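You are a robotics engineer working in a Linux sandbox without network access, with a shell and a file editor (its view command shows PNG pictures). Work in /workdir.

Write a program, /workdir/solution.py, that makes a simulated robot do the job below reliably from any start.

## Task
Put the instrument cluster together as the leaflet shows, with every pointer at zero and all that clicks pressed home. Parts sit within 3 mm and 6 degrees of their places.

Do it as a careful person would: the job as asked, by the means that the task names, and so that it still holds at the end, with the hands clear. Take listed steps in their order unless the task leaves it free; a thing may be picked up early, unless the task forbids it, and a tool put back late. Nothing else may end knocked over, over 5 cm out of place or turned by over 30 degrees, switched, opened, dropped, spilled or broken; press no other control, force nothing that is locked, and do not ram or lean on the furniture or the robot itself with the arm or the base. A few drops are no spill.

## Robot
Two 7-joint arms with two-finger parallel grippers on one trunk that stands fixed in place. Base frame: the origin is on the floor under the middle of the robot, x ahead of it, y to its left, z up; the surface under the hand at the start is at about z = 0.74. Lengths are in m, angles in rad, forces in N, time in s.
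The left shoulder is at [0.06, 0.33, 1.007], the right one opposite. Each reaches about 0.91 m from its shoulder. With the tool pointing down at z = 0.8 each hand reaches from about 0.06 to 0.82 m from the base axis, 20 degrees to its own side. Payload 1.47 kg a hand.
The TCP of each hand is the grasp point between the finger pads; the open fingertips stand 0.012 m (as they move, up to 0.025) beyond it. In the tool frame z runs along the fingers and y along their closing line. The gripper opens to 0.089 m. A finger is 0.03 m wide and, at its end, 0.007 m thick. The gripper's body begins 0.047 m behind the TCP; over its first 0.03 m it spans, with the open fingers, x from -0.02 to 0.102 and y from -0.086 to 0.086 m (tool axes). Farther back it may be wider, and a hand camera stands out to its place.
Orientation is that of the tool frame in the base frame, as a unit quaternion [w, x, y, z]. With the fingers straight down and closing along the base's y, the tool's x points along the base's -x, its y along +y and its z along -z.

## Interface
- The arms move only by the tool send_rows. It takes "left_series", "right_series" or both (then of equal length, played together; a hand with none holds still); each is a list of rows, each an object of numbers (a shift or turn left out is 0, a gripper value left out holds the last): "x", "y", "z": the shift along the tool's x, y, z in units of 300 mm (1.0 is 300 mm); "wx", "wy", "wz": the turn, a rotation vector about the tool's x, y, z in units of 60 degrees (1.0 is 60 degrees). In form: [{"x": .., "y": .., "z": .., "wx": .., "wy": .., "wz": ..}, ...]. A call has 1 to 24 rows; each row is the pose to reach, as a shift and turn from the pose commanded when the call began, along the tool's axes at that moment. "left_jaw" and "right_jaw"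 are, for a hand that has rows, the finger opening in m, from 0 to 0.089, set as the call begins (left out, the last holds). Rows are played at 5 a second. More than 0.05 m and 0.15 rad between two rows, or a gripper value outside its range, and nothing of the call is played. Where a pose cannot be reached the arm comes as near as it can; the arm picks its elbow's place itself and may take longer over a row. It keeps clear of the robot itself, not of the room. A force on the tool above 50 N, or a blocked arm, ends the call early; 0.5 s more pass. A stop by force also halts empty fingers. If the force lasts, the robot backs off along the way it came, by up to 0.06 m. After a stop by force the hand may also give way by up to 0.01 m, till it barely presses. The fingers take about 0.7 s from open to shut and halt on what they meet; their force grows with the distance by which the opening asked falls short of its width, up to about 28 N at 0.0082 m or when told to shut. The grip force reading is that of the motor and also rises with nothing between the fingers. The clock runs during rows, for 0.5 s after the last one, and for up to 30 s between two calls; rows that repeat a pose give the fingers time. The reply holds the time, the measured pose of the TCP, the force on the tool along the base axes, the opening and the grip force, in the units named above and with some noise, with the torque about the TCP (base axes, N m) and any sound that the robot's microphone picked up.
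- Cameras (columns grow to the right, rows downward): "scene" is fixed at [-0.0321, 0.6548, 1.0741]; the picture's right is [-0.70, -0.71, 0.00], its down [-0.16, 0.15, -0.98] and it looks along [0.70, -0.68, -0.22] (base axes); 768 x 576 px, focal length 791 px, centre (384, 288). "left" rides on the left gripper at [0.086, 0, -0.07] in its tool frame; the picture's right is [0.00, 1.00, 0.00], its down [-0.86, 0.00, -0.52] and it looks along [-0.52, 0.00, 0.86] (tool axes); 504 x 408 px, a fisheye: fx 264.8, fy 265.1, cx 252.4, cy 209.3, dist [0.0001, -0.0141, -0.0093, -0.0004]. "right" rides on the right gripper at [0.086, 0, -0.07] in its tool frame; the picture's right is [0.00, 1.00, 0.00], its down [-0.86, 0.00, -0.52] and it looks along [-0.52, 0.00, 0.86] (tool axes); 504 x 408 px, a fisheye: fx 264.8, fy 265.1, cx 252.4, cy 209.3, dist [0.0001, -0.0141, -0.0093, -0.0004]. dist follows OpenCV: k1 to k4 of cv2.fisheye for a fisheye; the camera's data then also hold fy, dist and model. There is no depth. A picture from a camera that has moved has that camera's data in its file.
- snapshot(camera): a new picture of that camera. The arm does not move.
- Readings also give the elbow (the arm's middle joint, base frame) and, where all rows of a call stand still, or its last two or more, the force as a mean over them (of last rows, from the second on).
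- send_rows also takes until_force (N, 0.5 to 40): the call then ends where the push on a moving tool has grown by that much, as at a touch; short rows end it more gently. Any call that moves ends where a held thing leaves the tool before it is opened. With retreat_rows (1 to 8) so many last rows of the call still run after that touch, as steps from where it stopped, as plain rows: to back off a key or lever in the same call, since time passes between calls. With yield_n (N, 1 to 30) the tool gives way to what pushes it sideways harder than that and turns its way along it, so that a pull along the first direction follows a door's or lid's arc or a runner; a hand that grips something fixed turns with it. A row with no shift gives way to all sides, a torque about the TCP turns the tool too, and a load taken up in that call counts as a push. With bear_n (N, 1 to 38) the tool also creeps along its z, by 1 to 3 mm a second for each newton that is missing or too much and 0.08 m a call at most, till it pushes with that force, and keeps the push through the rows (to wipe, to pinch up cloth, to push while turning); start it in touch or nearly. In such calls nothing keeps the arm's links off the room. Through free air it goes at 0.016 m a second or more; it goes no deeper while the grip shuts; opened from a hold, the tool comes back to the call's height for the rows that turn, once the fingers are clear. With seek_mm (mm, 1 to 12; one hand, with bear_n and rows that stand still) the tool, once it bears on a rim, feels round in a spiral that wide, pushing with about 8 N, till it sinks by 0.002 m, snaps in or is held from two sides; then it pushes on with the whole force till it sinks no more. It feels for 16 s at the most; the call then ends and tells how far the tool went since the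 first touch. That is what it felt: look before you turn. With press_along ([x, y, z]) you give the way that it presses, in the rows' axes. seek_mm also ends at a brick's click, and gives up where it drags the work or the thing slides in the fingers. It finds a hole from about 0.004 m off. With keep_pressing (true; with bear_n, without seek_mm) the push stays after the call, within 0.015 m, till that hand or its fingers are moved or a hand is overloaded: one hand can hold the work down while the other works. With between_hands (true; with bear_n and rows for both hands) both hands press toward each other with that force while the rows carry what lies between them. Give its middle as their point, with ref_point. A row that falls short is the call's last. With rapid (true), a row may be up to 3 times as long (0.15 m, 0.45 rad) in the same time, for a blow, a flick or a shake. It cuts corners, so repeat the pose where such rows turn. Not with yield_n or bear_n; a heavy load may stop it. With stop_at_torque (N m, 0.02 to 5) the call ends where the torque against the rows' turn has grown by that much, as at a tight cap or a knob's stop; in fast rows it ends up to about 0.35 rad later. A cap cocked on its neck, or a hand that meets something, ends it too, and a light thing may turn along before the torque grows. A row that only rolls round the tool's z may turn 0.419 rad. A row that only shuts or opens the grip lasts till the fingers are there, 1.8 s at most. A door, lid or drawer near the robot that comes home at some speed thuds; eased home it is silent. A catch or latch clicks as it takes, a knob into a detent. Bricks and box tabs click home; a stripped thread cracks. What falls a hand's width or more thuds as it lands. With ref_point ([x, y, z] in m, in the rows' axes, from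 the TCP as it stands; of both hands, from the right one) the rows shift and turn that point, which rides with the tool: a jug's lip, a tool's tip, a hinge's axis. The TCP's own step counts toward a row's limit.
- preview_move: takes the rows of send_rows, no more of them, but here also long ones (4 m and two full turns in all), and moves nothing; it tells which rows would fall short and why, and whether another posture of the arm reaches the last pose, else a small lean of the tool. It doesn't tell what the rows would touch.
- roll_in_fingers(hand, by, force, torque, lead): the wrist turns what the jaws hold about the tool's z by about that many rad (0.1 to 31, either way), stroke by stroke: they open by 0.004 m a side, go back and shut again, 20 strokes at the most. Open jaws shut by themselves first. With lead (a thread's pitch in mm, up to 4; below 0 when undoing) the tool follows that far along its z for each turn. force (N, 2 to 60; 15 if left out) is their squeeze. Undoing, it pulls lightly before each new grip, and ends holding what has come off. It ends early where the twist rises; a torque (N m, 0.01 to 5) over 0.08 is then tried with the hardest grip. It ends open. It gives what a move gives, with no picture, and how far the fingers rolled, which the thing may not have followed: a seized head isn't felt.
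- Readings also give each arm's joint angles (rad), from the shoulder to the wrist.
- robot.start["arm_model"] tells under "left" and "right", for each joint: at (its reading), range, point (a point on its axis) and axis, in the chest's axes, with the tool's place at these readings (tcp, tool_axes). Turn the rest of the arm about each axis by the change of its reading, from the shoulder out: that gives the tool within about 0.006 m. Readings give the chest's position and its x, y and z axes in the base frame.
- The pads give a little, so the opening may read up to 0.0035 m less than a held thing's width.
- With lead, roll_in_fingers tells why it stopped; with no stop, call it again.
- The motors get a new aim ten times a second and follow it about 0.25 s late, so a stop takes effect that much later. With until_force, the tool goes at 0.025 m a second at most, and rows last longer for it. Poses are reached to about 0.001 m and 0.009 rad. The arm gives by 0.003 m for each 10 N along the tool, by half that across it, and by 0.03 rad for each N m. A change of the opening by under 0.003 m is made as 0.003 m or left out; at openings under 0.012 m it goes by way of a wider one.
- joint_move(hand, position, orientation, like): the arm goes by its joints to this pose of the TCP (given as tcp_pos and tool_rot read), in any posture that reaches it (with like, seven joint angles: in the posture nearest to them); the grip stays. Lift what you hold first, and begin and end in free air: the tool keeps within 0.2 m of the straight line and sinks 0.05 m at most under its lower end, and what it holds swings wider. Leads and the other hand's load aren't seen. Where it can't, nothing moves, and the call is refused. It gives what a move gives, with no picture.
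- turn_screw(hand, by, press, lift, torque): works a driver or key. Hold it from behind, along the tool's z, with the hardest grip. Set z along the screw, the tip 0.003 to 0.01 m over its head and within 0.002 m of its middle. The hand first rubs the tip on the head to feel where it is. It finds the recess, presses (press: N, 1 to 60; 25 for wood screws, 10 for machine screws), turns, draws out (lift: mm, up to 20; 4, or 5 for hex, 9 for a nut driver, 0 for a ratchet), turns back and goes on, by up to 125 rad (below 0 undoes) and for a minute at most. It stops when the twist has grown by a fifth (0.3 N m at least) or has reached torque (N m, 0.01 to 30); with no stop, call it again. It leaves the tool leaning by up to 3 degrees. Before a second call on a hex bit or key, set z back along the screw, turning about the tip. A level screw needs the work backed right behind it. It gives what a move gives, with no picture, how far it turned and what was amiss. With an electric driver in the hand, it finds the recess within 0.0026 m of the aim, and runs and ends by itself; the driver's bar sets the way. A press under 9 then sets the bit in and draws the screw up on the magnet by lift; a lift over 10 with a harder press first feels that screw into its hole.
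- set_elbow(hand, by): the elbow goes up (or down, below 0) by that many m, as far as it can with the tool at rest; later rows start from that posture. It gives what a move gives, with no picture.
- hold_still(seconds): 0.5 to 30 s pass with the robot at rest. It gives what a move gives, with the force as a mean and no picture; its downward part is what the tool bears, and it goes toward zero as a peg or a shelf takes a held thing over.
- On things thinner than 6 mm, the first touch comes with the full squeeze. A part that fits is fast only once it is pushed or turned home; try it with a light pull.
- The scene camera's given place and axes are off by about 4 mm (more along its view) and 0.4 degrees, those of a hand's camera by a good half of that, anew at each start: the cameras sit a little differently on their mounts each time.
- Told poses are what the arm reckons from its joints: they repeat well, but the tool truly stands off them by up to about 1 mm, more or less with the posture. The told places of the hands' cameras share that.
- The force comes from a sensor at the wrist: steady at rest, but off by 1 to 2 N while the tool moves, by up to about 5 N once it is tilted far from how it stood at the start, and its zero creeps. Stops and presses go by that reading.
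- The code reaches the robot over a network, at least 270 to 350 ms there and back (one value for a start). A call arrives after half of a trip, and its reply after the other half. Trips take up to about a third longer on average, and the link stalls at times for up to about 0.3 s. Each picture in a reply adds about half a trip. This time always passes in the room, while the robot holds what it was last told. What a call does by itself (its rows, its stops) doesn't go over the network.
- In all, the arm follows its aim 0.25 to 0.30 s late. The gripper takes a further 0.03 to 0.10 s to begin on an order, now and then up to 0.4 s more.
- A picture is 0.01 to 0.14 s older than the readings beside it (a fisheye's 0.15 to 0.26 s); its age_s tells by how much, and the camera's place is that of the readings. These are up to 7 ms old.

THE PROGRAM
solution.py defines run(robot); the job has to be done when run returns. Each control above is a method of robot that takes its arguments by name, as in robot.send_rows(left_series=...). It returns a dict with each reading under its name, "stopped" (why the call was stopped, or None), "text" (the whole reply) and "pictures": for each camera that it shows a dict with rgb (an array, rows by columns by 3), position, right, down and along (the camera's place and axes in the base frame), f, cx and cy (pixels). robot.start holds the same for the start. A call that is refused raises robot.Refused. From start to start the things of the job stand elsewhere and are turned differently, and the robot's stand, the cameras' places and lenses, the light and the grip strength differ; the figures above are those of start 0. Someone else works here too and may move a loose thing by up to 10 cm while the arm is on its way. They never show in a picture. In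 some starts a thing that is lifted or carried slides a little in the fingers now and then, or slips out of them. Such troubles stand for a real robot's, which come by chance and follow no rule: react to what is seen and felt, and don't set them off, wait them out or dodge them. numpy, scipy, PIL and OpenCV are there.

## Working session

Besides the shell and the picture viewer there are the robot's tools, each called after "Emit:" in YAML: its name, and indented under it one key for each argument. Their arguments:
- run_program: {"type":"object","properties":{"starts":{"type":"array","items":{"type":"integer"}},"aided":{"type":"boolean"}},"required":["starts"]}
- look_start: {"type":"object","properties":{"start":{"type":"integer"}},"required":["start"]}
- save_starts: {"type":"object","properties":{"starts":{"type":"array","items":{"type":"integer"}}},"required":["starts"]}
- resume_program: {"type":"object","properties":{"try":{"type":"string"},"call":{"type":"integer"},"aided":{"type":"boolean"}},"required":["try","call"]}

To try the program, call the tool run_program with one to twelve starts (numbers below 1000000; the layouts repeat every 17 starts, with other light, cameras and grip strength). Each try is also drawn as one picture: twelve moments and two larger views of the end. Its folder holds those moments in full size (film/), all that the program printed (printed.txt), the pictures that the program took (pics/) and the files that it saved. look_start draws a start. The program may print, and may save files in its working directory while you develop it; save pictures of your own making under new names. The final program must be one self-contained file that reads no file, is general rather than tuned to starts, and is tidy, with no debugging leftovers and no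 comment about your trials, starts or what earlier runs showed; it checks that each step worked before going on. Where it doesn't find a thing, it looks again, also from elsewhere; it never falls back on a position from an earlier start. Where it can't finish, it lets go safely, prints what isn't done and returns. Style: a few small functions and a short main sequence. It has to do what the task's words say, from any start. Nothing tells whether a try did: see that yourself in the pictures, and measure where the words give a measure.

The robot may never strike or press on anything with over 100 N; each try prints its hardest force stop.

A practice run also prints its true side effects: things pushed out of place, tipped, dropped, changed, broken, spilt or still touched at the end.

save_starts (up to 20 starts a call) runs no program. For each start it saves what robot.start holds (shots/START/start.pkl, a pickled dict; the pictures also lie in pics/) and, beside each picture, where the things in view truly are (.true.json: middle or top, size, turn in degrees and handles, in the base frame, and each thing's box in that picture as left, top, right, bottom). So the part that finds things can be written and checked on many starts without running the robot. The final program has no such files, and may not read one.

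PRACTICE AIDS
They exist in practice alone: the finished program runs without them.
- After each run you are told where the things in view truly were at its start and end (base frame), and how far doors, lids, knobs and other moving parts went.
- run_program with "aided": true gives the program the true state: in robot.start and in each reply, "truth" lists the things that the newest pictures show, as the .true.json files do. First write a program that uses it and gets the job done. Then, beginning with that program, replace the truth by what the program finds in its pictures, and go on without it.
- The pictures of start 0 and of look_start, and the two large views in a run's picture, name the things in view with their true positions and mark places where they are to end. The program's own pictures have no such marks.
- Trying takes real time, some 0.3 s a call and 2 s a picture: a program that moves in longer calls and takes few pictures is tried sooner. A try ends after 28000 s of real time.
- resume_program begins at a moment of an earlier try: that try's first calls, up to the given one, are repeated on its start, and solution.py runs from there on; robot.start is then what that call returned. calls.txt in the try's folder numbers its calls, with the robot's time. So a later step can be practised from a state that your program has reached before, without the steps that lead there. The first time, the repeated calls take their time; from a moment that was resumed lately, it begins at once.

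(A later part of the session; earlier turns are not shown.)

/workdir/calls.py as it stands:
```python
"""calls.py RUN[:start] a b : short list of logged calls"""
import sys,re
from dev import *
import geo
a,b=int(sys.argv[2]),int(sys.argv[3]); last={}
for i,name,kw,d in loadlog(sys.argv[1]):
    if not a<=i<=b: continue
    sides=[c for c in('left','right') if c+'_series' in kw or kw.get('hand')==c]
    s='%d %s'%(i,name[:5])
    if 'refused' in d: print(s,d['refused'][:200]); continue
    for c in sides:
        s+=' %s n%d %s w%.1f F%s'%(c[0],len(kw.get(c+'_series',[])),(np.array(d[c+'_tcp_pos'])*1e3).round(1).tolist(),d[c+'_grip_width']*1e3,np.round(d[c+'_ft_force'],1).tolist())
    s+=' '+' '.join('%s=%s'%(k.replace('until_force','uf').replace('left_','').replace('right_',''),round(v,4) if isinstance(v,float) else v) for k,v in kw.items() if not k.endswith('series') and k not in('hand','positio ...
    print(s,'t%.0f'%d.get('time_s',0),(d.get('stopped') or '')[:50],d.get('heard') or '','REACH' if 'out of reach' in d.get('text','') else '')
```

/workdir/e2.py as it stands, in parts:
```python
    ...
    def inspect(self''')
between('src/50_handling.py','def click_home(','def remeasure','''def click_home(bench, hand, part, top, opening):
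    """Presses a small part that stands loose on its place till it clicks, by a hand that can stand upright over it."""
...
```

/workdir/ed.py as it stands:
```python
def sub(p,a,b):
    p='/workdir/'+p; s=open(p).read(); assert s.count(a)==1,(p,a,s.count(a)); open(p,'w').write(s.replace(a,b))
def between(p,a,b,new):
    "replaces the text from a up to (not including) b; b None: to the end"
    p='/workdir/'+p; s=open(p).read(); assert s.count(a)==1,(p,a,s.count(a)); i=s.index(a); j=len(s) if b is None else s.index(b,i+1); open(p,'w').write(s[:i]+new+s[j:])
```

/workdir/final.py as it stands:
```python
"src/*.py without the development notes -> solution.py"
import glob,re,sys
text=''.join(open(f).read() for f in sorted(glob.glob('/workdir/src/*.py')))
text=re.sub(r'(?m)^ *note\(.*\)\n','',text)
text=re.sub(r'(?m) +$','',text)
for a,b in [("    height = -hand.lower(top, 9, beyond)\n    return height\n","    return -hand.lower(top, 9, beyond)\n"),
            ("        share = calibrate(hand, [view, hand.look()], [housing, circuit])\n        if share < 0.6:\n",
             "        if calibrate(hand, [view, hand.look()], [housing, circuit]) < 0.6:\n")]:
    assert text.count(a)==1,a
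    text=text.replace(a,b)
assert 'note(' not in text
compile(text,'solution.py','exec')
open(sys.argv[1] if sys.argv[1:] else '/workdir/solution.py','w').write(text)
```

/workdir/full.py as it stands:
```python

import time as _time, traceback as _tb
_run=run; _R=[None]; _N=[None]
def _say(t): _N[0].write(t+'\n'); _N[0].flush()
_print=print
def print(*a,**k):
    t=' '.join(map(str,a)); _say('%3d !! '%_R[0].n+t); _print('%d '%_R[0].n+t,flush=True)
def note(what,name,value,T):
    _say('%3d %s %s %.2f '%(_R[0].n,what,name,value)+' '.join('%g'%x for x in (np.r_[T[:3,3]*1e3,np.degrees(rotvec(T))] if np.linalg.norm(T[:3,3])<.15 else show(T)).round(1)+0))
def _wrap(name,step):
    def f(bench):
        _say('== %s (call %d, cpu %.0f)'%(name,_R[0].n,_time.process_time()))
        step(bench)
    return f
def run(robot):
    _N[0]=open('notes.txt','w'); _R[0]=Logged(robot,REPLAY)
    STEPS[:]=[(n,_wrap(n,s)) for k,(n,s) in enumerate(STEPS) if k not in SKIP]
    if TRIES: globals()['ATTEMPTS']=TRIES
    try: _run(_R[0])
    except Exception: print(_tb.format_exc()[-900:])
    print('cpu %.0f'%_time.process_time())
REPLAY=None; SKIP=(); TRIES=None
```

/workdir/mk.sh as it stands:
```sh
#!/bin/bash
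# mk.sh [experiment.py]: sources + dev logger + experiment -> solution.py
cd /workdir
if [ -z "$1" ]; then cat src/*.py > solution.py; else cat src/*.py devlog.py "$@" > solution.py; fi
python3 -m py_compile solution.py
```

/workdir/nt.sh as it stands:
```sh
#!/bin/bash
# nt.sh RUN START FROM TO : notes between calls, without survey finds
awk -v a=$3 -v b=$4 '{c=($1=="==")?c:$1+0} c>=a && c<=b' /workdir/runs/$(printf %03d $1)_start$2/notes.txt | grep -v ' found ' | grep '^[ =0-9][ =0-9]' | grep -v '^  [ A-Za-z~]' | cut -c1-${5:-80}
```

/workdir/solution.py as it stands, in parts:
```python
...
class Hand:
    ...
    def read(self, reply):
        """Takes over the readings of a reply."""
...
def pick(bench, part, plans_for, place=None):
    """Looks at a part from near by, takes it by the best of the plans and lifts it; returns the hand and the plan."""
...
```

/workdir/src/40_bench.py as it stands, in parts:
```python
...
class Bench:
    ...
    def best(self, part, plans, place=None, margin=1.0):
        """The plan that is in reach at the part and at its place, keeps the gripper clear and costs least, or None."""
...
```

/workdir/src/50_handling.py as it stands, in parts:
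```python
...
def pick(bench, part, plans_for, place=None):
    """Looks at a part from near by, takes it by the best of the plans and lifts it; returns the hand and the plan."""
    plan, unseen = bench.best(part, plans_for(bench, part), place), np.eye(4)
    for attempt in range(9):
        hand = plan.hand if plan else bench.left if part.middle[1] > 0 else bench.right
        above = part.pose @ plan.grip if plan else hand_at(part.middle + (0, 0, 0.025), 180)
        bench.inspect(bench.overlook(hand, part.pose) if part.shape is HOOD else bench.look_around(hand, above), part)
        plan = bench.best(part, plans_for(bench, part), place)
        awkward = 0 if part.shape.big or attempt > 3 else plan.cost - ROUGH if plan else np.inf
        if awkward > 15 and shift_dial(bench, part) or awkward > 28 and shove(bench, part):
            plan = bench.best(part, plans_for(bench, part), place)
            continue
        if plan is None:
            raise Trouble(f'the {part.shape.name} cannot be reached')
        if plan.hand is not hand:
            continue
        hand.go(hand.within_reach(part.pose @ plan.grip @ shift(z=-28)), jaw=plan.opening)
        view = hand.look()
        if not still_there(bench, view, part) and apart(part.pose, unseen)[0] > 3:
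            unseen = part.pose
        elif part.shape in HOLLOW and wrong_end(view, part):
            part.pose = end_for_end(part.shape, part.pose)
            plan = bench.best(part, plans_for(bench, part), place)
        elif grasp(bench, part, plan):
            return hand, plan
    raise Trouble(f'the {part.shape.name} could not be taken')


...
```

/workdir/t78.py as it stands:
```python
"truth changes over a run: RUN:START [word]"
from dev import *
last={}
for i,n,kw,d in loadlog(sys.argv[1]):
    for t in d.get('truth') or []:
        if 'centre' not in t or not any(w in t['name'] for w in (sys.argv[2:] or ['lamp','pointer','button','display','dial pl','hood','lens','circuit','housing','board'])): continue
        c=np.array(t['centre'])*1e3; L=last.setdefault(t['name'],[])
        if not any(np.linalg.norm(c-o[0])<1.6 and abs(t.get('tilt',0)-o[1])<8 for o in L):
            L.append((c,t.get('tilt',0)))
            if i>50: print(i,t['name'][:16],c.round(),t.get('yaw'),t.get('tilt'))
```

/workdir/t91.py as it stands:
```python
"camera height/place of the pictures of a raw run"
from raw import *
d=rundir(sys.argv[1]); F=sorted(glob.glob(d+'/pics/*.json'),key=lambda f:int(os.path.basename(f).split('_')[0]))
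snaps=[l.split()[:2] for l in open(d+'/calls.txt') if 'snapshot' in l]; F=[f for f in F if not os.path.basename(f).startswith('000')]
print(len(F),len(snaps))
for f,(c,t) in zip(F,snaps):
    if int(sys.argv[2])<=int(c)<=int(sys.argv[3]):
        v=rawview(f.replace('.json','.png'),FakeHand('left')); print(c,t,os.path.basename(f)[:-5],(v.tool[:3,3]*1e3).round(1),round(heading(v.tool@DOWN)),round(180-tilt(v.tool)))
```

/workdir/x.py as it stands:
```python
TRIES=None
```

View /workdir/v/a.png

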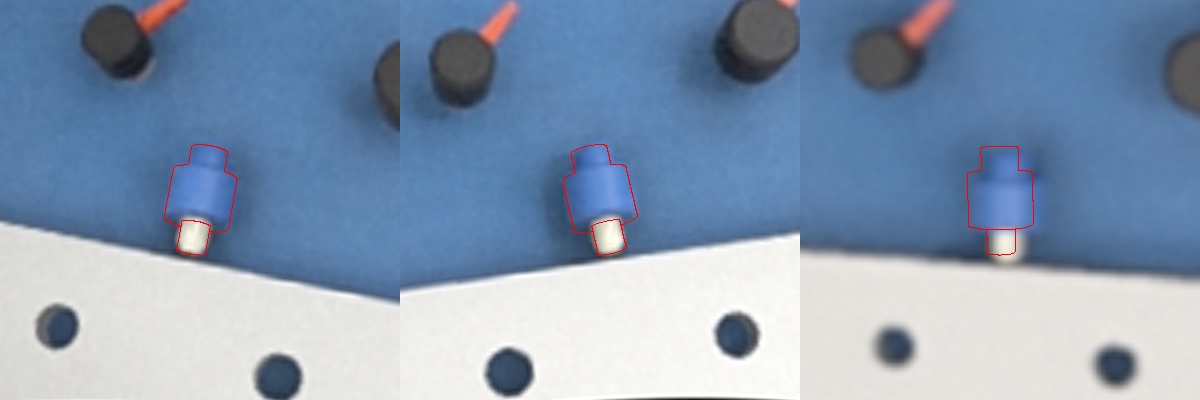

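```bash
cd /workdir; export OMP_NUM_THREADS=1; cat > e_.py <<'E'
from ed import *
sub('src/50_handling.py','''    """Looks at a part from near by, takes it by the best of the plans and lifts it; returns the hand and the plan."""
''','''    """Looks at a part from near by, takes it by the best of the plans and lifts it; returns the hand and the plan.

    The more often it has looked, the less readily it leaves the part to the other hand.
    """
''')
sub('src/50_handling.py','''        plan = bench.best(part, plans_for(bench, part), place)
        awkward =''','''        plans = [way._replace(cost=way.cost + 4 * attempt * (way.hand is not hand)) for way in plans_for(bench, part)]
        plan = bench.best(part, plans, place, margin=1 - 0.08 * attempt)
        awkward =''')
E
python3 e_.py; python3 t91.py 40:133 440 680 | awk '{print $1,$3,$4,$5,$6,$7,$8,$9}' | tr '\n' ';'; cat runs/040_start133/printed.txt; grep -c . runs/040_start133/calls.txt; awk '{print $4}' runs/040_start133/calls.txt | sort | uniq -c
```

```text
165       ;458 511_right [ 393.7 -400.3 945. ] 180;462 516_right [ 624.1 -399.6 944.8] 180 20;466 520_right [ 745.9 -150.5 945.2] -180 20;470 524_right [576.5 -80.5 944.6] -180 20 ;474 528_right [ 466.3 -151.3 945.6] -180 20;480 534_left [515.5 331.1 894.8] -180 20 ;484 538_left [646.5 330.1 894.8] -180 20 ;488 542_left [776.4 330.4 894.8] -180 20 ;492 546_left [746.4 80.2 894.7] 180 20 ;496 550_left [516.3 80.3 894.8] 180 20 ;500 555_left [586. -9.3 895. ] 180 20;504 559_left [446.2 219.2 895.7] 180 20 ;508 563_left [595.8 468.8 895. ] 180 20;512 567_left [740.9 307. 850.2] 92 0 ;514 570_left [661.8 303.4 849.7] 92 0 ;516 572_left [706.3 234.4 803.4] 96 0 ;530 586_right [666.7 105.9 912.3] 90 30 ;532 588_right [597.1 105.7 911.6] 90 30 ;544 601_right [ 577.6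 -104.3 827.5] 70 0;561 618_left [570.1 10.6 877.5] 180 0 ;563 620_left [569. -69.6 876.1] 180 0 ;567 624_left [555.6 420.1 857.8] -90 0 ;569 626_left [635.9 419.1 857.9] -90 0 ;571 629_left [595.9 489.1 814. ] -90 0;581 639_right [ 393.7 -400. 944.7] 180 20;585 643_right [ 624.2 -399.4 944.7] -180 20;591 649_left [516.6 331.1 894.5] 180 20 ;595 653_left [647.1 330.7 895. ] 180 20;599 657_left [776. 330.8 894.5] 180 20 ;603 661_left [745.7 79.4 895.8] 180 20 ;607 665_left [517.5 80.5 894.7] -180 20 ;609 668_left [568.7 10.7 875.6] 180 0 ;611 670_left [569.2 -69.1 875.6] 180 0 ;615 674_left [589.7 461. 859. ] -63 0;617 676_left [658.6 497.8 858.5] -63 0 ;619 678_left [591.4 542.3 813.7] -63 0 ;626 685_left [591. 542.3 875.4] -63 0 ;629 688_left [638.5 -30.9 849.9] -180 0 ;631 690_left [638.7 -29. 843.9] -180 0 ;640 699_left [533.5 10.9 878.3] 180 0 ;642 701_left [532.4 -69.6 877.8] 180 0 ;646 705_left [583.3 357.3 854.4] 134 0 ;648 707_left [526.1 301.4 855.1] 134 0 ;650 710_left [604.1 278.8 810. ] 135 0;659 719_left [608.9 18.8 842.1] 135 0 ;672 732_left [610.8 17.3 829.6] 136 0 ;dial plate: the dial plate slipped
All parts are fitted.
956
    133 joint_move
    658 send_rows
    165 snapshot
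```

View /workdir/runs/040_start133/film.png

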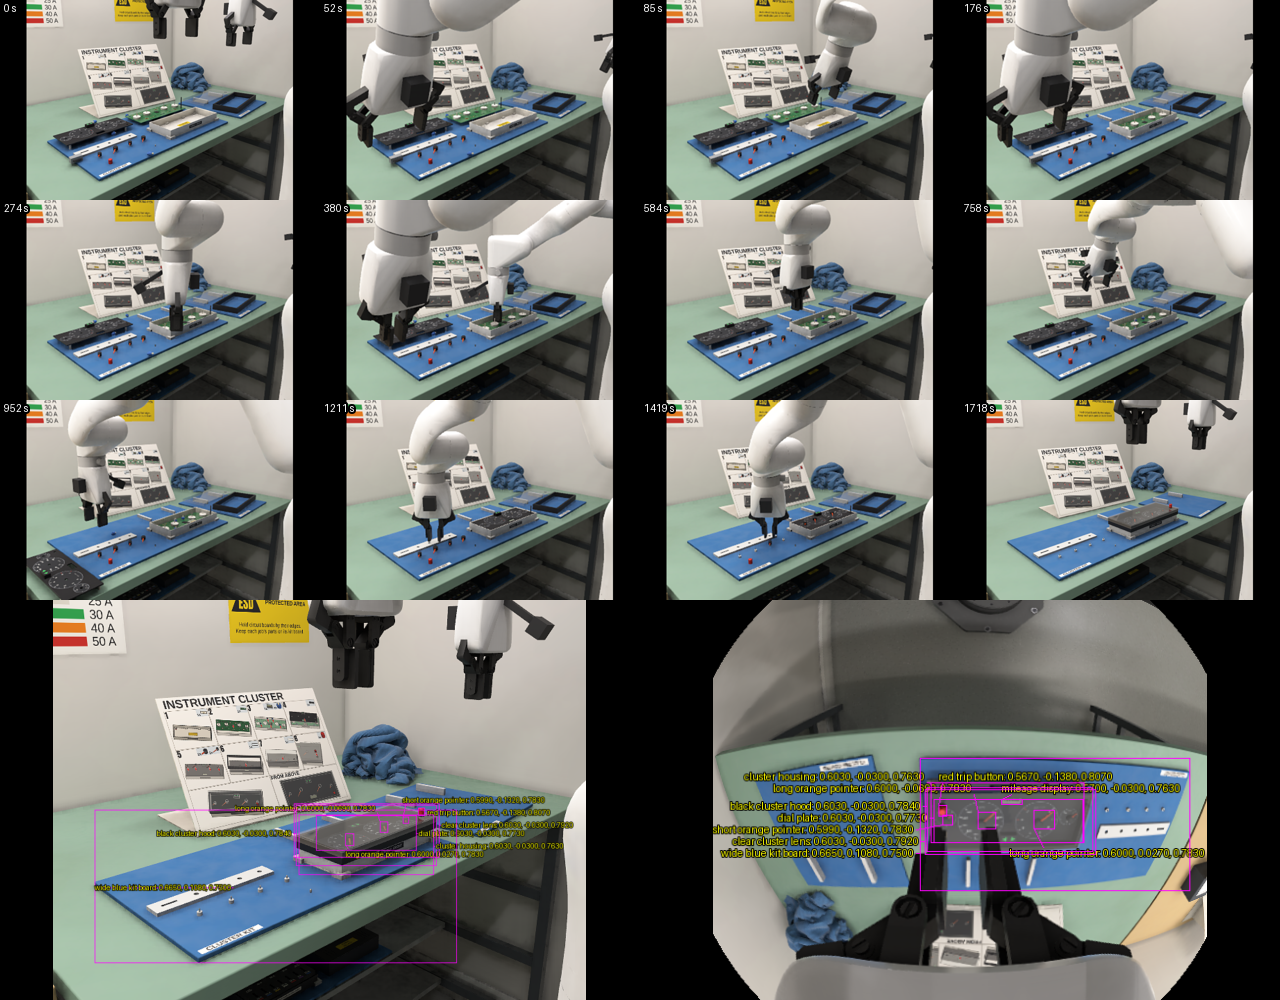

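```bash
cd /workdir; awk 'length>120' src/*.py; ./mk.sh full.py x.py; python3 -c "import ast;ast.parse(open('solution.py').read())"
```

```text
(no output)
```

Emit:
run_program:
  starts: [139,140,141,142,143,144,145,146,147,150,153,154]
  aided: true

```text
start 139: the program ran to its end; ended at 1461 s after 773 calls; force stops 0; side effects: none; picture: runs/041_start139/film.png
truly, at the start (base frame, m): cluster circuit board middle [0.603, 0.02, 0.786], turned -90.0 degrees; dial plate middle [0.603, 0.305, 0.763], turned -90.0 degrees; blue dial lamp middle [0.486, 0.197, 0.754], turned -3.0 degrees; blue dial lamp middle [0.706, 0.236, 0.746], turned -56.0 degrees; blue dial lamp middle [0.534, 0.293, 0.754], turned -40.0 degrees; blue dial lamp middle [0.53, 0.054, 0.754], turned 32.0 degrees; mileage display middle [0.416, 0.402, 0.756], turned -61.0 degrees; long orange pointer middle [0.444, 0.229, 0.759], turned -90.0 degrees; long orange pointer middle [0.444, 0.337, 0.759], turned -90.0 degrees; short orange pointer middle [0.45, 0.277, 0.759], turned -90.0 degrees; short orange pointer middle [0.45, 0.385, 0.759], turned -90.0 degrees; black cluster hood middle [0.447, -0.323, 0.759], turned -86.0 degrees; clear cluster lens middle [0.594, -0.313, 0.763], turned -86.0 degrees; red trip button middle [0.68, 0.147, 0.746], turned -93.0 degrees; wide blue kit board middle [0.515, 0.158, 0.75], turned -90.0 degrees; cluster housing middle [0.453, 0.02, 0.763], turned -90.0 degrees
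truly, at the end (base frame, m): cluster circuit board middle [0.453, 0.019, 0.782], turned -90.0 degrees; dial plate middle [0.453, 0.019, 0.773], turned -90.0 degrees; mileage display middle [0.42, 0.019, 0.763], turned -90.0 degrees; long orange pointer middle [0.451, -0.02, 0.783], turned -91.0 degrees; long orange pointer middle [0.451, 0.076, 0.783], turned -90.0 degrees; short orange pointer middle [0.448, -0.083, 0.783], turned -90.0 degrees; short orange pointer middle [0.449, 0.127, 0.783], turned -90.0 degrees; black cluster hood middle [0.453, 0.02, 0.784], turned -90.0 degrees; clear cluster lens middle [0.453, 0.02, 0.792], turned -90.0 degrees; red trip button middle [0.417, -0.089, 0.807], turned 177.0 degrees; wide blue kit board middle [0.515, 0.158, 0.75], turned -90.0 degrees; cluster housing middle [0.453, 0.02, 0.763], turned -90.0 degrees; small blue kit board middle [0.514, -0.319, 0.753], turned -86.0 degrees; cluster leaflet middle [0.827, -0.163, 0.873], turned -87.0 degrees
773 All parts are fitted.
773 cpu 236

start 140: the program ran to its end; ended at 1355 s after 752 calls; force stops 0; side effects: none; picture: runs/041_start140/film.png
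truly, at the start (base frame, m): cluster circuit board middle [0.703, 0.02, 0.786], turned -90.0 degrees; dial plate middle [0.703, 0.305, 0.763], turned -90.0 degrees; blue dial lamp middle [0.476, 0.053, 0.754], turned -39.0 degrees; blue dial lamp middle [0.478, 0.093, 0.754], turned -58.0 degrees; blue dial lamp middle [0.485, 0.311, 0.754], turned -98.0 degrees; blue dial lamp middle [0.798, 0.331, 0.746], turned -56.0 degrees; mileage display middle [0.474, 0.391, 0.756], turned 120.0 degrees; long orange pointer middle [0.544, 0.229, 0.759], turned -90.0 degrees; long orange pointer middle [0.544, 0.337, 0.759], turned -90.0 degrees; short orange pointer middle [0.55, 0.277, 0.759], turned -90.0 degrees; short orange pointer middle [0.55, 0.385, 0.759], turned -90.0 degrees; black cluster hood middle [0.543, -0.327, 0.759], turned -81.0 degrees; clear cluster lens middle [0.69, -0.305, 0.763], turned -81.0 degrees; red trip button middle [0.619, 0.177, 0.754], turned 83.0 degrees; cluster housing middle [0.553, 0.02, 0.763], turned -90.0 degrees; small blue kit board middle [0.611, -0.317, 0.753], turned -81.0 degrees
truly, at the end (base frame, m): cluster circuit board middle [0.553, 0.019, 0.782], turned -90.0 degrees; dial plate middle [0.553, 0.019, 0.773], turned -90.0 degrees; mileage display middle [0.52, 0.019, 0.763], turned -92.0 degrees; long orange pointer middle [0.551, -0.02, 0.783], turned -90.0 degrees; long orange pointer middle [0.55, 0.076, 0.783], turned -89.0 degrees; short orange pointer middle [0.549, -0.083, 0.783], turned -88.0 degrees; short orange pointer middle [0.548, 0.127, 0.783], turned -89.0 degrees; black cluster hood middle [0.553, 0.02, 0.784], turned -90.0 degrees; clear cluster lens middle [0.553, 0.02, 0.792], turned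 -90.0 degrees; red trip button middle [0.518, -0.089, 0.807], turned -7.0 degrees; cluster housing middle [0.553, 0.02, 0.763], turned -90.0 degrees; small blue kit board middle [0.611, -0.317, 0.753], turned -81.0 degrees; wide blue kit board middle [0.615, 0.158, 0.75], turned -90.0 degrees
752 All parts are fitted.
752 cpu 233

start 141: the program ran to its end; ended at 1242 s after 671 calls; force stops 0; side effects: none; picture: runs/041_start141/film.png
truly, at the start (base frame, m): cluster circuit board middle [0.603, 0.02, 0.786], turned -90.0 degrees; dial plate middle [0.603, 0.305, 0.763], turned -90.0 degrees; blue dial lamp middle [0.73, 0.283, 0.746], turned 30.0 degrees; blue dial lamp middle [0.474, 0.171, 0.754], turned -160.0 degrees; blue dial lamp middle [0.698, 0.108, 0.746], turned -13.0 degrees; blue dial lamp middle [0.682, 0.237, 0.746], turned 9.0 degrees; mileage display middle [0.424, 0.42, 0.756], turned -160.0 degrees; long orange pointer middle [0.444, 0.229, 0.759], turned -90.0 degrees; long orange pointer middle [0.444, 0.337, 0.759], turned -90.0 degrees; short orange pointer middle [0.45, 0.277, 0.759], turned -90.0 degrees; short orange pointer middle [0.45, 0.385, 0.759], turned -90.0 degrees; black cluster hood middle [0.416, -0.316, 0.759], turned -87.0 degrees; clear cluster lens middle [0.618, -0.308, 0.763], turned -89.0 degrees; red trip button middle [0.385, 0.286, 0.754], turned 159.0 degrees; cluster housing middle [0.453, 0.02, 0.763], turned -90.0 degrees; wide blue kit board middle [0.515, 0.158, 0.75], turned -90.0 degrees
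truly, at the end (base frame, m): cluster circuit board middle [0.454, 0.019, 0.782], turned -90.0 degrees; dial plate middle [0.453, 0.019, 0.773], turned -90.0 degrees; mileage display middle [0.421, 0.019, 0.763], turned -89.0 degrees; long orange pointer middle [0.451, -0.02, 0.783], turned -90.0 degrees; long orange pointer middle [0.451, 0.076, 0.783], turned -90.0 degrees; short orange pointer middle [0.449, 0.127, 0.783], turned -91.0 degrees; short orange pointer middle [0.449, -0.083, 0.783], turned -89.0 degrees; black cluster hood middle [0.453, 0.02, 0.784], turned -90.0 degrees; clear cluster lens middle [0.453, 0.02, 0.792], turned -90.0 degrees; red trip button middle [0.418, -0.089, 0.807], turned 68.0 degrees; cluster housing middle [0.453, 0.02, 0.763], turned -90.0 degrees; wide blue kit board middle [0.515, 0.158, 0.75], turned -90.0 degrees; small blue kit board middle [0.538, -0.309, 0.753], turned -89.0 degrees
671 All parts are fitted.
671 cpu 220

start 142: the program ran to its end; ended at 1269 s after 712 calls; force stops 0; side effects: none; picture: runs/041_start142/film.png
truly, at the start (base frame, m): cluster circuit board middle [0.553, -0.08, 0.786], turned -90.0 degrees; dial plate middle [0.606, 0.267, 0.759], turned 42.0 degrees; blue dial lamp middle [0.648, -0.036, 0.746], turned 150.0 degrees; blue dial lamp middle [0.351, 0.262, 0.754], turned 19.0 degrees; blue dial lamp middle [0.315, 0.168, 0.754], turned -71.0 degrees; blue dial lamp middle [0.633, 0.082, 0.746], turned 62.0 degrees; mileage display middle [0.397, 0.317, 0.756], turned -164.0 degrees; long orange pointer middle [0.394, 0.129, 0.759], turned -90.0 degrees; long orange pointer middle [0.394, 0.237, 0.759], turned -90.0 degrees; short orange pointer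 middle [0.4, 0.177, 0.759], turned -90.0 degrees; short orange pointer middle [0.4, 0.285, 0.759], turned -90.0 degrees; black cluster hood middle [0.334, -0.46, 0.758], turned 87.0 degrees; clear cluster lens middle [0.545, -0.385, 0.763], turned -90.0 degrees; red trip button middle [0.34, 0.083, 0.754], turned 104.0 degrees; cluster housing middle [0.403, -0.08, 0.763], turned -90.0 degrees; wide blue kit board middle [0.465, 0.058, 0.75], turned -90.0 degrees
truly, at the end (base frame, m): cluster circuit board middle [0.403, -0.08, 0.782], turned -90.0 degrees; dial plate middle [0.403, -0.08, 0.773], turned -90.0 degrees; mileage display middle [0.37, -0.08, 0.763], turned -90.0 degrees; long orange pointer middle [0.4, -0.12, 0.783], turned -88.0 degrees; long orange pointer middle [0.401, -0.024, 0.783], turned -91.0 degrees; short orange pointer middle [0.399, -0.183, 0.783], turned -90.0 degrees; short orange pointer middle [0.399, 0.027, 0.783], turned -90.0 degrees; black cluster hood middle [0.403, -0.08, 0.784], turned 90.0 degrees; clear cluster lens middle [0.403, -0.08, 0.792], turned -90.0 degrees; red trip button middle [0.367, -0.188, 0.807], turned 14.0 degrees; cluster housing middle [0.403, -0.08, 0.763], turned -90.0 degrees; wide blue kit board middle [0.465, 0.058, 0.75], turned -90.0 degrees; small blue kit board middle [0.465, -0.385, 0.753], turned -90.0 degrees; cluster leaflet middle [0.77, -0.089, 0.873], turned -91.0 degrees
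712 All parts are fitted.
712 cpu 214

start 143: the program ran to its end; ended at 1303 s after 721 calls; force stops 0; side effects: none; picture: runs/041_start143/film.png
truly, at the start (base frame, m): cluster circuit board middle [0.603, -0.08, 0.786], turned -90.0 degrees; dial plate middle [0.684, 0.259, 0.759], turned 20.0 degrees; blue dial lamp middle [0.372, 0.037, 0.754], turned -124.0 degrees; blue dial lamp middle [0.648, 0.112, 0.754], turned -91.0 degrees; blue dial lamp middle [0.37, 0.085, 0.754], turned -8.0 degrees; blue dial lamp middle [0.413, 0.289, 0.754], turned 3.0 degrees; mileage display middle [0.465, 0.349, 0.754], turned -112.0 degrees; long orange pointer middle [0.444, 0.129, 0.759], turned -90.0 degrees; long orange pointer middle [0.444, 0.237, 0.759], turned -90.0 degrees; short orange pointer middle [0.45, 0.177, 0.759], turned -90.0 degrees; short orange pointer middle [0.45, 0.285, 0.759], turned -90.0 degrees; black cluster hood middle [0.424, -0.519, 0.759], turned 88.0 degrees; clear cluster lens middle [0.593, -0.403, 0.763], turned -81.0 degrees; red trip button middle [0.494, 0.102, 0.754], turned 171.0 degrees; wide blue kit board middle [0.515, 0.058, 0.75], turned -90.0 degrees; cluster housing middle [0.453, -0.08, 0.763], turned -90.0 degrees
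truly, at the end (base frame, m): cluster circuit board middle [0.454, -0.081, 0.782], turned -90.0 degrees; dial plate middle [0.454, -0.08, 0.773], turned -90.0 degrees; mileage display middle [0.421, -0.081, 0.763], turned -89.0 degrees; long orange pointer middle [0.451, -0.12, 0.783], turned -90.0 degrees; long orange pointer middle [0.451, -0.024, 0.783], turned -90.0 degrees; short orange pointer middle [0.449, -0.183, 0.783], turned -89.0 degrees; short orange pointer middle [0.449, 0.027, 0.783], turned -91.0 degrees; black cluster hood middle [0.453, -0.08, 0.784], turned 90.0 degrees; clear cluster lens middle [0.453, -0.08, 0.792], turned -90.0 degrees; red trip button middle [0.417, -0.189, 0.807], turned 101.0 degrees; wide blue kit board middle [0.515, 0.058, 0.75], turned -90.0 degrees; cluster housing middle [0.453, -0.08, 0.763], turned -90.0 degrees; small blue kit board middle [0.514, -0.416, 0.753], turned -81.0 degrees
721 All parts are fitted.
721 cpu 220

start 144: the program ran to its end; ended at 1809 s after 919 calls; force stops 0; side effects: none; picture: runs/041_start144/film.png
truly, at the start (base frame, m): cluster circuit board middle [0.603, -0.03, 0.786], turned -90.0 degrees; dial plate middle [0.626, 0.278, 0.759], turned 77.0 degrees; blue dial lamp middle [0.391, 0.218, 0.754], turned 70.0 degrees; blue dial lamp middle [0.378, 0.084, 0.754], turned 21.0 degrees; blue dial lamp middle [0.566, 0.116, 0.754], turned -78.0 degrees; blue dial lamp middle [0.481, 0.293, 0.755], turned 151.0 degrees; mileage display middle [0.37, 0.354, 0.756], turned 145.0 degrees; long orange pointer middle [0.444, 0.179, 0.759], turned -90.0 degrees; long orange pointer middle [0.444, 0.287, 0.759], turned -90.0 degrees; short orange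 pointer middle [0.45, 0.227, 0.759], turned -90.0 degrees; short orange pointer middle [0.45, 0.335, 0.759], turned -90.0 degrees; black cluster hood middle [0.385, -0.37, 0.759], turned 85.0 degrees; clear cluster lens middle [0.607, -0.379, 0.763], turned -95.0 degrees; red trip button middle [0.364, 0.265, 0.754], turned -31.0 degrees; cluster housing middle [0.453, -0.03, 0.763], turned -90.0 degrees; wide blue kit board middle [0.515, 0.108, 0.75], turned -90.0 degrees
truly, at the end (base frame, m): cluster circuit board middle [0.454, -0.029, 0.782], turned -90.0 degrees; dial plate middle [0.452, -0.031, 0.773], turned -90.0 degrees; mileage display middle [0.421, -0.029, 0.763], turned -91.0 degrees; long orange pointer middle [0.444, 0.015, 0.782], turned -26.0 degrees; long orange pointer middle [0.454, 0.133, 0.753], turned -13.0 degrees; short orange pointer middle [0.45, 0.227, 0.759], turned -90.0 degrees; short orange pointer middle [0.45, 0.335, 0.759], turned -90.0 degrees; black cluster hood middle [0.385, -0.37, 0.759], turned 85.0 degrees; clear cluster lens middle [0.607, -0.379, 0.763], turned -95.0 degrees; red trip button middle [0.364, 0.265, 0.754], turned -31.0 degrees; small blue kit board middle [0.527, -0.372, 0.753], turned -95.0 degrees; return label middle [0.7, 0.71, 0.815], turned -90.0 degrees; label feeder middle [0.726, 0.71, 0.777], turned -90.0 degrees
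461 pointer: the pointer is not on its spindle
634 pointer: the long pointer did not click
739 pointer: something is in the way of the long pointer
794 pointer: something is in the way of the long pointer
850 pointer: something is in the way of the long pointer
908 pointer: something is in the way of the long pointer
919 Not done: pointer, pointer, pointer, pointer, hood, lens, catches of the lens, button, return of the hands
919 cpu 549

start 145: the program ran to its end; ended at 1428 s after 771 calls; force stops 0; side effects: none; picture: runs/041_start145/film.png
truly, at the start (base frame, m): cluster circuit board middle [0.653, -0.08, 0.786], turned -90.0 degrees; dial plate middle [0.653, 0.205, 0.763], turned -90.0 degrees; blue dial lamp middle [0.43, 0.086, 0.754], turned -29.0 degrees; blue dial lamp middle [0.747, 0.042, 0.746], turned -18.0 degrees; mileage display middle [0.448, 0.354, 0.748], turned 173.0 degrees; long orange pointer middle [0.494, 0.129, 0.759], turned -90.0 degrees; long orange pointer middle [0.494, 0.237, 0.759], turned -90.0 degrees; short orange pointer middle [0.5, 0.177, 0.759], turned -90.0 degrees; short orange pointer middle [0.5, 0.285, 0.759], turned -90.0 degrees; black cluster hood middle [0.479, -0.436, 0.759], turned 99.0 degrees; clear cluster lens middle [0.655, -0.405, 0.763], turned -94.0 degrees; red trip button middle [0.427, -0.004, 0.754], turned -1.0 degrees; cluster housing middle [0.503, -0.08, 0.763], turned -90.0 degrees; wide blue kit board middle [0.565, 0.058, 0.75], turned -90.0 degrees; small blue kit board middle [0.575, -0.4, 0.753], turned -94.0 degrees
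truly, at the end (base frame, m): cluster circuit board middle [0.504, -0.08, 0.782], turned -90.0 degrees; dial plate middle [0.504, -0.08, 0.773], turned -90.0 degrees; mileage display middle [0.471, -0.08, 0.763], turned -90.0 degrees; long orange pointer middle [0.501, -0.12, 0.783], turned -89.0 degrees; long orange pointer middle [0.501, -0.024, 0.783], turned -90.0 degrees; short orange pointer middle [0.499, -0.183, 0.783], turned -91.0 degrees; short orange pointer middle [0.499, 0.027, 0.783], turned -88.0 degrees; black cluster hood middle [0.503, -0.08, 0.784], turned 90.0 degrees; clear cluster lens middle [0.503, -0.08, 0.792], turned -90.0 degrees; red trip button middle [0.468, -0.188, 0.807], turned -112.0 degrees; cluster housing middle [0.503, -0.08, 0.763], turned -90.0 degrees; wide blue kit board middle [0.565, 0.058, 0.75], turned -90.0 degrees; small blue kit board middle [0.575, -0.4, 0.753], turned -94.0 degrees
771 All parts are fitted.
771 cpu 226

start 146: the program ran to its end; ended at 1298 s after 716 calls; force stops 0; side effects: none; picture: runs/041_start146/film.png
truly, at the start (base frame, m): cluster circuit board middle [0.703, 0.07, 0.786], turned -90.0 degrees; dial plate middle [0.764, 0.42, 0.759], turned -173.0 degrees; blue dial lamp middle [0.795, 0.326, 0.746], turned 28.0 degrees; blue dial lamp middle [0.792, 0.243, 0.746], turned -12.0 degrees; blue dial lamp middle [0.794, 0.187, 0.746], turned 93.0 degrees; blue dial lamp middle [0.634, 0.28, 0.754], turned -75.0 degrees; mileage display middle [0.605, 0.45, 0.76], turned -90.0 degrees; long orange pointer middle [0.544, 0.279, 0.759], turned -90.0 degrees; long orange pointer middle [0.544, 0.387, 0.759], turned -90.0 degrees; short orange pointer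 middle [0.55, 0.327, 0.759], turned -90.0 degrees; short orange pointer middle [0.55, 0.435, 0.759], turned -90.0 degrees; black cluster hood middle [0.528, -0.28, 0.759], turned 107.0 degrees; clear cluster lens middle [0.71, -0.246, 0.763], turned -86.0 degrees; red trip button middle [0.451, 0.365, 0.746], turned 125.0 degrees; wide blue kit board middle [0.615, 0.208, 0.75], turned -90.0 degrees; cluster housing middle [0.553, 0.07, 0.763], turned -90.0 degrees
truly, at the end (base frame, m): cluster circuit board middle [0.554, 0.071, 0.782], turned -90.0 degrees; dial plate middle [0.553, 0.071, 0.773], turned -90.0 degrees; mileage display middle [0.521, 0.071, 0.763], turned -91.0 degrees; long orange pointer middle [0.551, 0.031, 0.783], turned -90.0 degrees; long orange pointer middle [0.551, 0.127, 0.783], turned -90.0 degrees; short orange pointer middle [0.549, -0.032, 0.783], turned -90.0 degrees; short orange pointer middle [0.548, 0.178, 0.783], turned -90.0 degrees; black cluster hood middle [0.553, 0.07, 0.784], turned 90.0 degrees; clear cluster lens middle [0.553, 0.07, 0.792], turned -90.0 degrees; red trip button middle [0.518, -0.037, 0.807], turned 34.0 degrees; wide blue kit board middle [0.615, 0.208, 0.75], turned -90.0 degrees; cluster housing middle [0.553, 0.07, 0.763], turned -90.0 degrees
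716 All parts are fitted.
716 cpu 223

start 147: the program ran to its end; ended at 1351 s after 727 calls; force stops 0; side effects: none; picture: runs/041_start147/film.png
truly, at the start (base frame, m): cluster circuit board middle [0.653, 0.02, 0.786], turned -90.0 degrees; dial plate middle [0.657, 0.387, 0.759], turned 105.0 degrees; blue dial lamp middle [0.515, 0.169, 0.754], turned -94.0 degrees; blue dial lamp middle [0.424, 0.325, 0.754], turned 1.0 degrees; blue dial lamp middle [0.748, 0.131, 0.746], turned 62.0 degrees; blue dial lamp middle [0.439, 0.371, 0.754], turned 40.0 degrees; mileage display middle [0.411, 0.424, 0.756], turned 141.0 degrees; long orange pointer middle [0.494, 0.229, 0.759], turned -90.0 degrees; long orange pointer middle [0.494, 0.337, 0.759], turned -90.0 degrees; short orange pointer middle [0.5, 0.277, 0.759], turned -90.0 degrees; short orange pointer middle [0.5, 0.385, 0.759], turned -90.0 degrees; black cluster hood middle [0.516, -0.286, 0.759], turned -90.0 degrees; clear cluster lens middle [0.664, -0.286, 0.763], turned -90.0 degrees; red trip button middle [0.734, 0.226, 0.746], turned 169.0 degrees; wide blue kit board middle [0.565, 0.158, 0.75], turned -90.0 degrees; cluster housing middle [0.503, 0.02, 0.763], turned -90.0 degrees
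truly, at the end (base frame, m): cluster circuit board middle [0.503, 0.019, 0.782], turned -90.0 degrees; dial plate middle [0.503, 0.019, 0.773], turned -90.0 degrees; mileage display middle [0.47, 0.019, 0.763], turned -90.0 degrees; long orange pointer middle [0.501, -0.02, 0.783], turned -90.0 degrees; long orange pointer middle [0.501, 0.076, 0.783], turned -90.0 degrees; short orange pointer middle [0.499, -0.083, 0.783], turned -89.0 degrees; black cluster hood middle [0.503, 0.02, 0.784], turned -90.0 degrees; clear cluster lens middle [0.503, 0.02, 0.792], turned -90.0 degrees; red trip button middle [0.468, -0.089, 0.807], turned 78.0 degrees; wide blue kit board middle [0.565, 0.158, 0.75], turned -90.0 degrees; cluster housing middle [0.503, 0.02, 0.763], turned -90.0 degrees
727 All parts are fitted.
727 cpu 228

start 150: the program ran to its end; ended at 1797 s after 950 calls; force stops 0; side effects: none; picture: runs/041_start150/film.png
truly, at the start (base frame, m): cluster circuit board middle [0.753, -0.03, 0.786], turned -90.0 degrees; dial plate middle [0.753, 0.255, 0.763], turned -90.0 degrees; blue dial lamp middle [0.869, 0.188, 0.746], turned -82.0 degrees; blue dial lamp middle [0.513, 0.221, 0.754], turned -38.0 degrees; blue dial lamp middle [0.841, 0.054, 0.746], turned 172.0 degrees; blue dial lamp middle [0.708, 0.212, 0.754], turned -171.0 degrees; mileage display middle [0.629, 0.39, 0.756], turned 85.0 degrees; long orange pointer middle [0.594, 0.179, 0.759], turned -90.0 degrees; long orange pointer middle [0.594, 0.287, 0.759], turned -90.0 degrees; short orange pointer middle [0.6, 0.227, 0.759], turned -90.0 degrees; short orange pointer middle [0.6, 0.335, 0.759], turned -90.0 degrees; black cluster hood middle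 [0.613, -0.398, 0.759], turned 101.0 degrees; clear cluster lens middle [0.75, -0.374, 0.763], turned -84.0 degrees; red trip button middle [0.555, 0.329, 0.754], turned 96.0 degrees; cluster housing middle [0.603, -0.03, 0.763], turned -90.0 degrees; wide blue kit board middle [0.665, 0.108, 0.75], turned -90.0 degrees
truly, at the end (base frame, m): cluster circuit board middle [0.603, -0.03, 0.782], turned -90.0 degrees; dial plate middle [0.602, -0.03, 0.773], turned -90.0 degrees; mileage display middle [0.57, -0.03, 0.763], turned -90.0 degrees; long orange pointer middle [0.6, -0.07, 0.783], turned -90.0 degrees; long orange pointer middle [0.6, 0.026, 0.783], turned -90.0 degrees; short orange pointer middle [0.598, -0.132, 0.783], turned -90.0 degrees; short orange pointer middle [0.598, 0.078, 0.783], turned -93.0 degrees; black cluster hood middle [0.603, -0.03, 0.784], turned 90.0 degrees; clear cluster lens middle [0.603, -0.03, 0.792], turned -90.0 degrees; red trip button middle [0.567, -0.138, 0.807], turned 6.0 degrees; cluster housing middle [0.603, -0.03, 0.763], turned -90.0 degrees; wide blue kit board middle [0.665, 0.108, 0.75], turned -90.0 degrees; small blue kit board middle [0.67, -0.382, 0.753], turned -84.0 degrees
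312 lamp: the lamp is no longer there
950 All parts are fitted.
950 cpu 653

start 153: the program ran to its end; ended at 1288 s after 728 calls; force stops 0; side effects: none; picture: runs/041_start153/film.png
truly, at the start (base frame, m): cluster circuit board middle [0.653, -0.08, 0.786], turned -90.0 degrees; dial plate middle [0.653, 0.205, 0.763], turned -90.0 degrees; blue dial lamp middle [0.532, 0.091, 0.754], turned -98.0 degrees; blue dial lamp middle [0.728, 0.155, 0.746], turned -29.0 degrees; blue dial lamp middle [0.73, 0.202, 0.746], turned -60.0 degrees; blue dial lamp middle [0.734, 0.271, 0.746], turned -10.0 degrees; mileage display middle [0.534, 0.339, 0.756], turned 18.0 degrees; long orange pointer middle [0.494, 0.129, 0.759], turned -90.0 degrees; long orange pointer middle [0.494, 0.237, 0.759], turned -90.0 degrees; short orange pointer middle [0.5, 0.177, 0.759], turned -90.0 degrees; short orange pointer middle [0.5, 0.285, 0.759], turned -90.0 degrees; black cluster hood middle [0.487, -0.408, 0.759], turned -96.0 degrees; clear cluster lens middle [0.634, -0.424, 0.763], turned -96.0 degrees; red trip button middle [0.42, -0.009, 0.754], turned -32.0 degrees; cluster housing middle [0.503, -0.08, 0.763], turned -90.0 degrees; small blue kit board middle [0.554, -0.415, 0.753], turned -96.0 degrees
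truly, at the end (base frame, m): cluster circuit board middle [0.503, -0.081, 0.782], turned -90.0 degrees; dial plate middle [0.503, -0.081, 0.773], turned -90.0 degrees; mileage display middle [0.47, -0.081, 0.763], turned -90.0 degrees; long orange pointer middle [0.501, -0.12, 0.783], turned -89.0 degrees; long orange pointer middle [0.5, -0.024, 0.783], turned -90.0 degrees; short orange pointer middle [0.499, -0.183, 0.783], turned -90.0 degrees; short orange pointer middle [0.498, 0.027, 0.783], turned -89.0 degrees; black cluster hood middle [0.503, -0.08, 0.784], turned -90.0 degrees; clear cluster lens middle [0.503, -0.08, 0.792], turned -90.0 degrees; red trip button middle [0.468, -0.189, 0.807], turned -138.0 degrees; cluster housing middle [0.503, -0.08, 0.763], turned -90.0 degrees; small blue kit board middle [0.554, -0.415, 0.753], turned -96.0 degrees; wide blue kit board middle [0.565, 0.058, 0.75], turned -90.0 degrees
728 All parts are fitted.
728 cpu 228

start 154: the program ran to its end; ended at 1474 s after 792 calls; force stops 0; side effects: none; picture: runs/041_start154/film.png
truly, at the start (base frame, m): cluster circuit board middle [0.653, 0.02, 0.786], turned -90.0 degrees; dial plate middle [0.726, 0.319, 0.759], turned 1.0 degrees; blue dial lamp middle [0.553, 0.2, 0.754], turned 11.0 degrees; blue dial lamp middle [0.528, 0.296, 0.754], turned -91.0 degrees; blue dial lamp middle [0.446, 0.245, 0.754], turned -42.0 degrees; blue dial lamp middle [0.413, 0.266, 0.754], turned -146.0 degrees; mileage display middle [0.601, 0.41, 0.756], turned -105.0 degrees; long orange pointer middle [0.494, 0.229, 0.759], turned -90.0 degrees; long orange pointer middle [0.494, 0.337, 0.759], turned -90.0 degrees; short orange pointer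 middle [0.5, 0.277, 0.759], turned -90.0 degrees; short orange pointer middle [0.5, 0.385, 0.759], turned -90.0 degrees; black cluster hood middle [0.504, -0.302, 0.759], turned -97.0 degrees; clear cluster lens middle [0.651, -0.32, 0.763], turned -97.0 degrees; red trip button middle [0.404, 0.079, 0.746], turned 121.0 degrees; cluster housing middle [0.503, 0.02, 0.763], turned -90.0 degrees; wide blue kit board middle [0.565, 0.158, 0.75], turned -90.0 degrees
truly, at the end (base frame, m): cluster circuit board middle [0.504, 0.019, 0.782], turned -90.0 degrees; dial plate middle [0.504, 0.019, 0.773], turned -90.0 degrees; mileage display middle [0.471, 0.019, 0.763], turned -90.0 degrees; long orange pointer middle [0.502, -0.021, 0.783], turned -90.0 degrees; long orange pointer middle [0.501, 0.075, 0.783], turned -89.0 degrees; short orange pointer middle [0.5, -0.083, 0.783], turned -91.0 degrees; short orange pointer middle [0.499, 0.127, 0.783], turned -90.0 degrees; black cluster hood middle [0.503, 0.02, 0.784], turned -90.0 degrees; clear cluster lens middle [0.503, 0.02, 0.792], turned -90.0 degrees; red trip button middle [0.468, -0.089, 0.807], turned 51.0 degrees; cluster housing middle [0.503, 0.02, 0.763], turned -90.0 degrees; wide blue kit board middle [0.565, 0.158, 0.75], turned -90.0 degrees; small blue kit board middle [0.572, -0.31, 0.753], turned -97.0 degrees
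792 All parts are fitted.
792 cpu 223
```

```bash
cd /workdir; export OMP_NUM_THREADS=1; ./nt.sh 41 144 395 470 | cut -c1-110; python3 t78.py 41:144 "long orange" | awk '$1>430 && $1<465'; python3 calls.py 41:144 445 461 | cut -c1-200
```

```text
400 inspect dial plate 0.82 626 279.3 762.5 76.8 2.4
400 plan left 1.60 591.2 288.7 790.2 -13.2 177.6
402 still dial plate 0.82 -0.1 -0.3 -0.1 0 0 0
409 in hand dial plate 0.79 -0.1 0.2 0.3 0.3 -0.4 0
412 in hand dial plate 0.74 1.8 -0.2 0.5 -0.2 -4.6 -0.1
414 in hand dial plate 0.72 0 0 0 -0.1 -0.1 0
417 over  -0.31 -0.3 -0.3 -0.3 0 0.1 -0.2
425 lies dial plate 0.56 -0.6 -0.8 -0.7 1.7 -0.2 -0.1
== pointer (call 425, cpu 190)
425 plan left 1.25 453.1 278.5 782.4 -46.4 180
425 plan left 1.25 453.1 278.5 782.4 -46.4 180
431 inspect long pointer 0.85 452.9 278.5 761.6 134.6 0
431 plan left 1.25 452.8 278.5 782.2 -45.2 180
433 still long pointer 0.84 -1.1 -0.2 0 0 0 0.4
433 hole long pointer -0.12 453.8 277.8 763.2 135.2 0
442 in hand long pointer 0.58 -0.7 0.1 -0.3 0 0 0.6
442 remeasure dial plate 0.64 0.1 0.7 -0.2 0 0 -0.2
445 touch long pointer -1.78 456.2 15.6 811.9 -44.7 179.9
449 on  4.90 0.5 -0.1 -4.9 0 0.1 0
449 over  4.90 -0.5 -0.1 4.9 0 0.1 0
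453 on  4.80 0.3 0 -4.9 0.1 -0.3 -0.1
453 over  4.90 0.1 0.1 4.9 -0.1 -0.3 0.1
457 on  4.40 -0.5 -0.5 -3.3 0 0.3 -0.1
458 on  3.30 -0.4 -0.5 -2.9 -0.4 -0.4 0.4
458 over  2.90 1 -1 2.9 0.4 -0.4 -0.4
461  ERR 0.00 0 0 0 0 180 0
461 !! pointer: the pointer is not on its spindle
== pointer (call 465, cpu 192)
437 long orange poin [446. 288. 760.] -94.0 6
438 long orange poin [446. 287. 780.] -94.0 6
439 long orange poin [445. 287. 853.] -94.0 6
440 long orange poin [450.  28. 853.] -95.0 6
441 long orange poin [450.  28. 818.] -95.0 6
443 long orange poin [449.  25. 794.] -94.0 6
444 long orange poin [448.  25. 791.] -94.0 6
446 long orange poin [453.  26. 794.] -94.0 5
447 long orange poin [453.  26. 790.] -94.0 5
450 long orange poin [452.  27. 793.] -94.0 5
455 long orange poin [453.  28. 790.] -94.0 5
456 long orange poin [453.  28. 788.] -94.0 5
459 long orange poin [441.  24. 782.] -39.0 0
445 send_ l n6 [456.2, 15.6, 811.9] w14.4 F[0.0, -0.6, 0.6] uf=1.5 t865 stopped in row 3 (left hand): the force on the too  
446 send_ l n4 [461.1, 17.0, 816.8] w14.4 F[-0.1, -0.5, -0.2] uf=4 t867   
447 send_ l n3 [461.2, 17.1, 812.8] w14.4 F[-0.3, -0.5, 0.0] uf=4 t868   
448 send_ l n6 [461.2, 17.2, 811.3] w14.4 F[-0.6, 0.0, 1.1] uf=2.0 t870 stopped in row 3 (left hand): the force on the too  
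449 send_ l n5 [461.5, 16.9, 811.3] w14.4 F[0.1, -0.4, 0.3] uf=2 t871 stopped in row 2 (left hand): the force on the too  
450 send_ l n3 [460.7, 17.7, 815.6] w14.4 F[0.0, -0.6, -0.1] uf=4 t873   
451 send_ l n2 [461.1, 17.5, 812.9] w14.4 F[0.1, -0.3, -0.3] uf=4 t874   
452 send_ l n6 [460.8, 17.2, 811.2] w14.4 F[0.0, -0.6, 0.0] uf=2.0 t876 stopped in row 3 (left hand): the force on the too  
453 send_ l n5 [461.0, 17.1, 811.3] w14.4 F[-0.2, -0.2, 0.0] uf=2 t877 stopped in row 2 (left hand): the force on the too  
454 send_ l n3 [461.1, 17.5, 815.8] w14.4 F[-0.4, -0.4, -0.1] uf=4 t878   
455 send_ l n3 [461.2, 18.3, 812.3] w14.4 F[0.2, -0.5, 0.0] uf=4 t880   
456 send_ l n6 [461.1, 18.4, 810.8] w14.4 F[-0.3, -0.4, 0.1] uf=2.0 t882 stopped in row 4 (left hand): the force on the too  
457 send_ l n5 [461.2, 18.6, 809.7] w14.4 F[-0.1, -0.3, -0.1] uf=2 t883 stopped in row 3 (left hand): the force on the too  
458 send_ l n5 [461.3, 18.6, 809.3] w14.4 F[-0.8, -0.2, 0.5] uf=2 t884 stopped in row 2 (left hand): the force on the too  
459 send_ l n2 [461.4, 18.5, 809.4] w19.6 F[0.1, -0.3, 0.2] jaw=0.0194 t886   
460 send_ l n3 [460.8, 18.6, 832.2] w19.6 F[-0.1, -0.3, 0.0]  t888   
461 snaps camera=left t0   
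```

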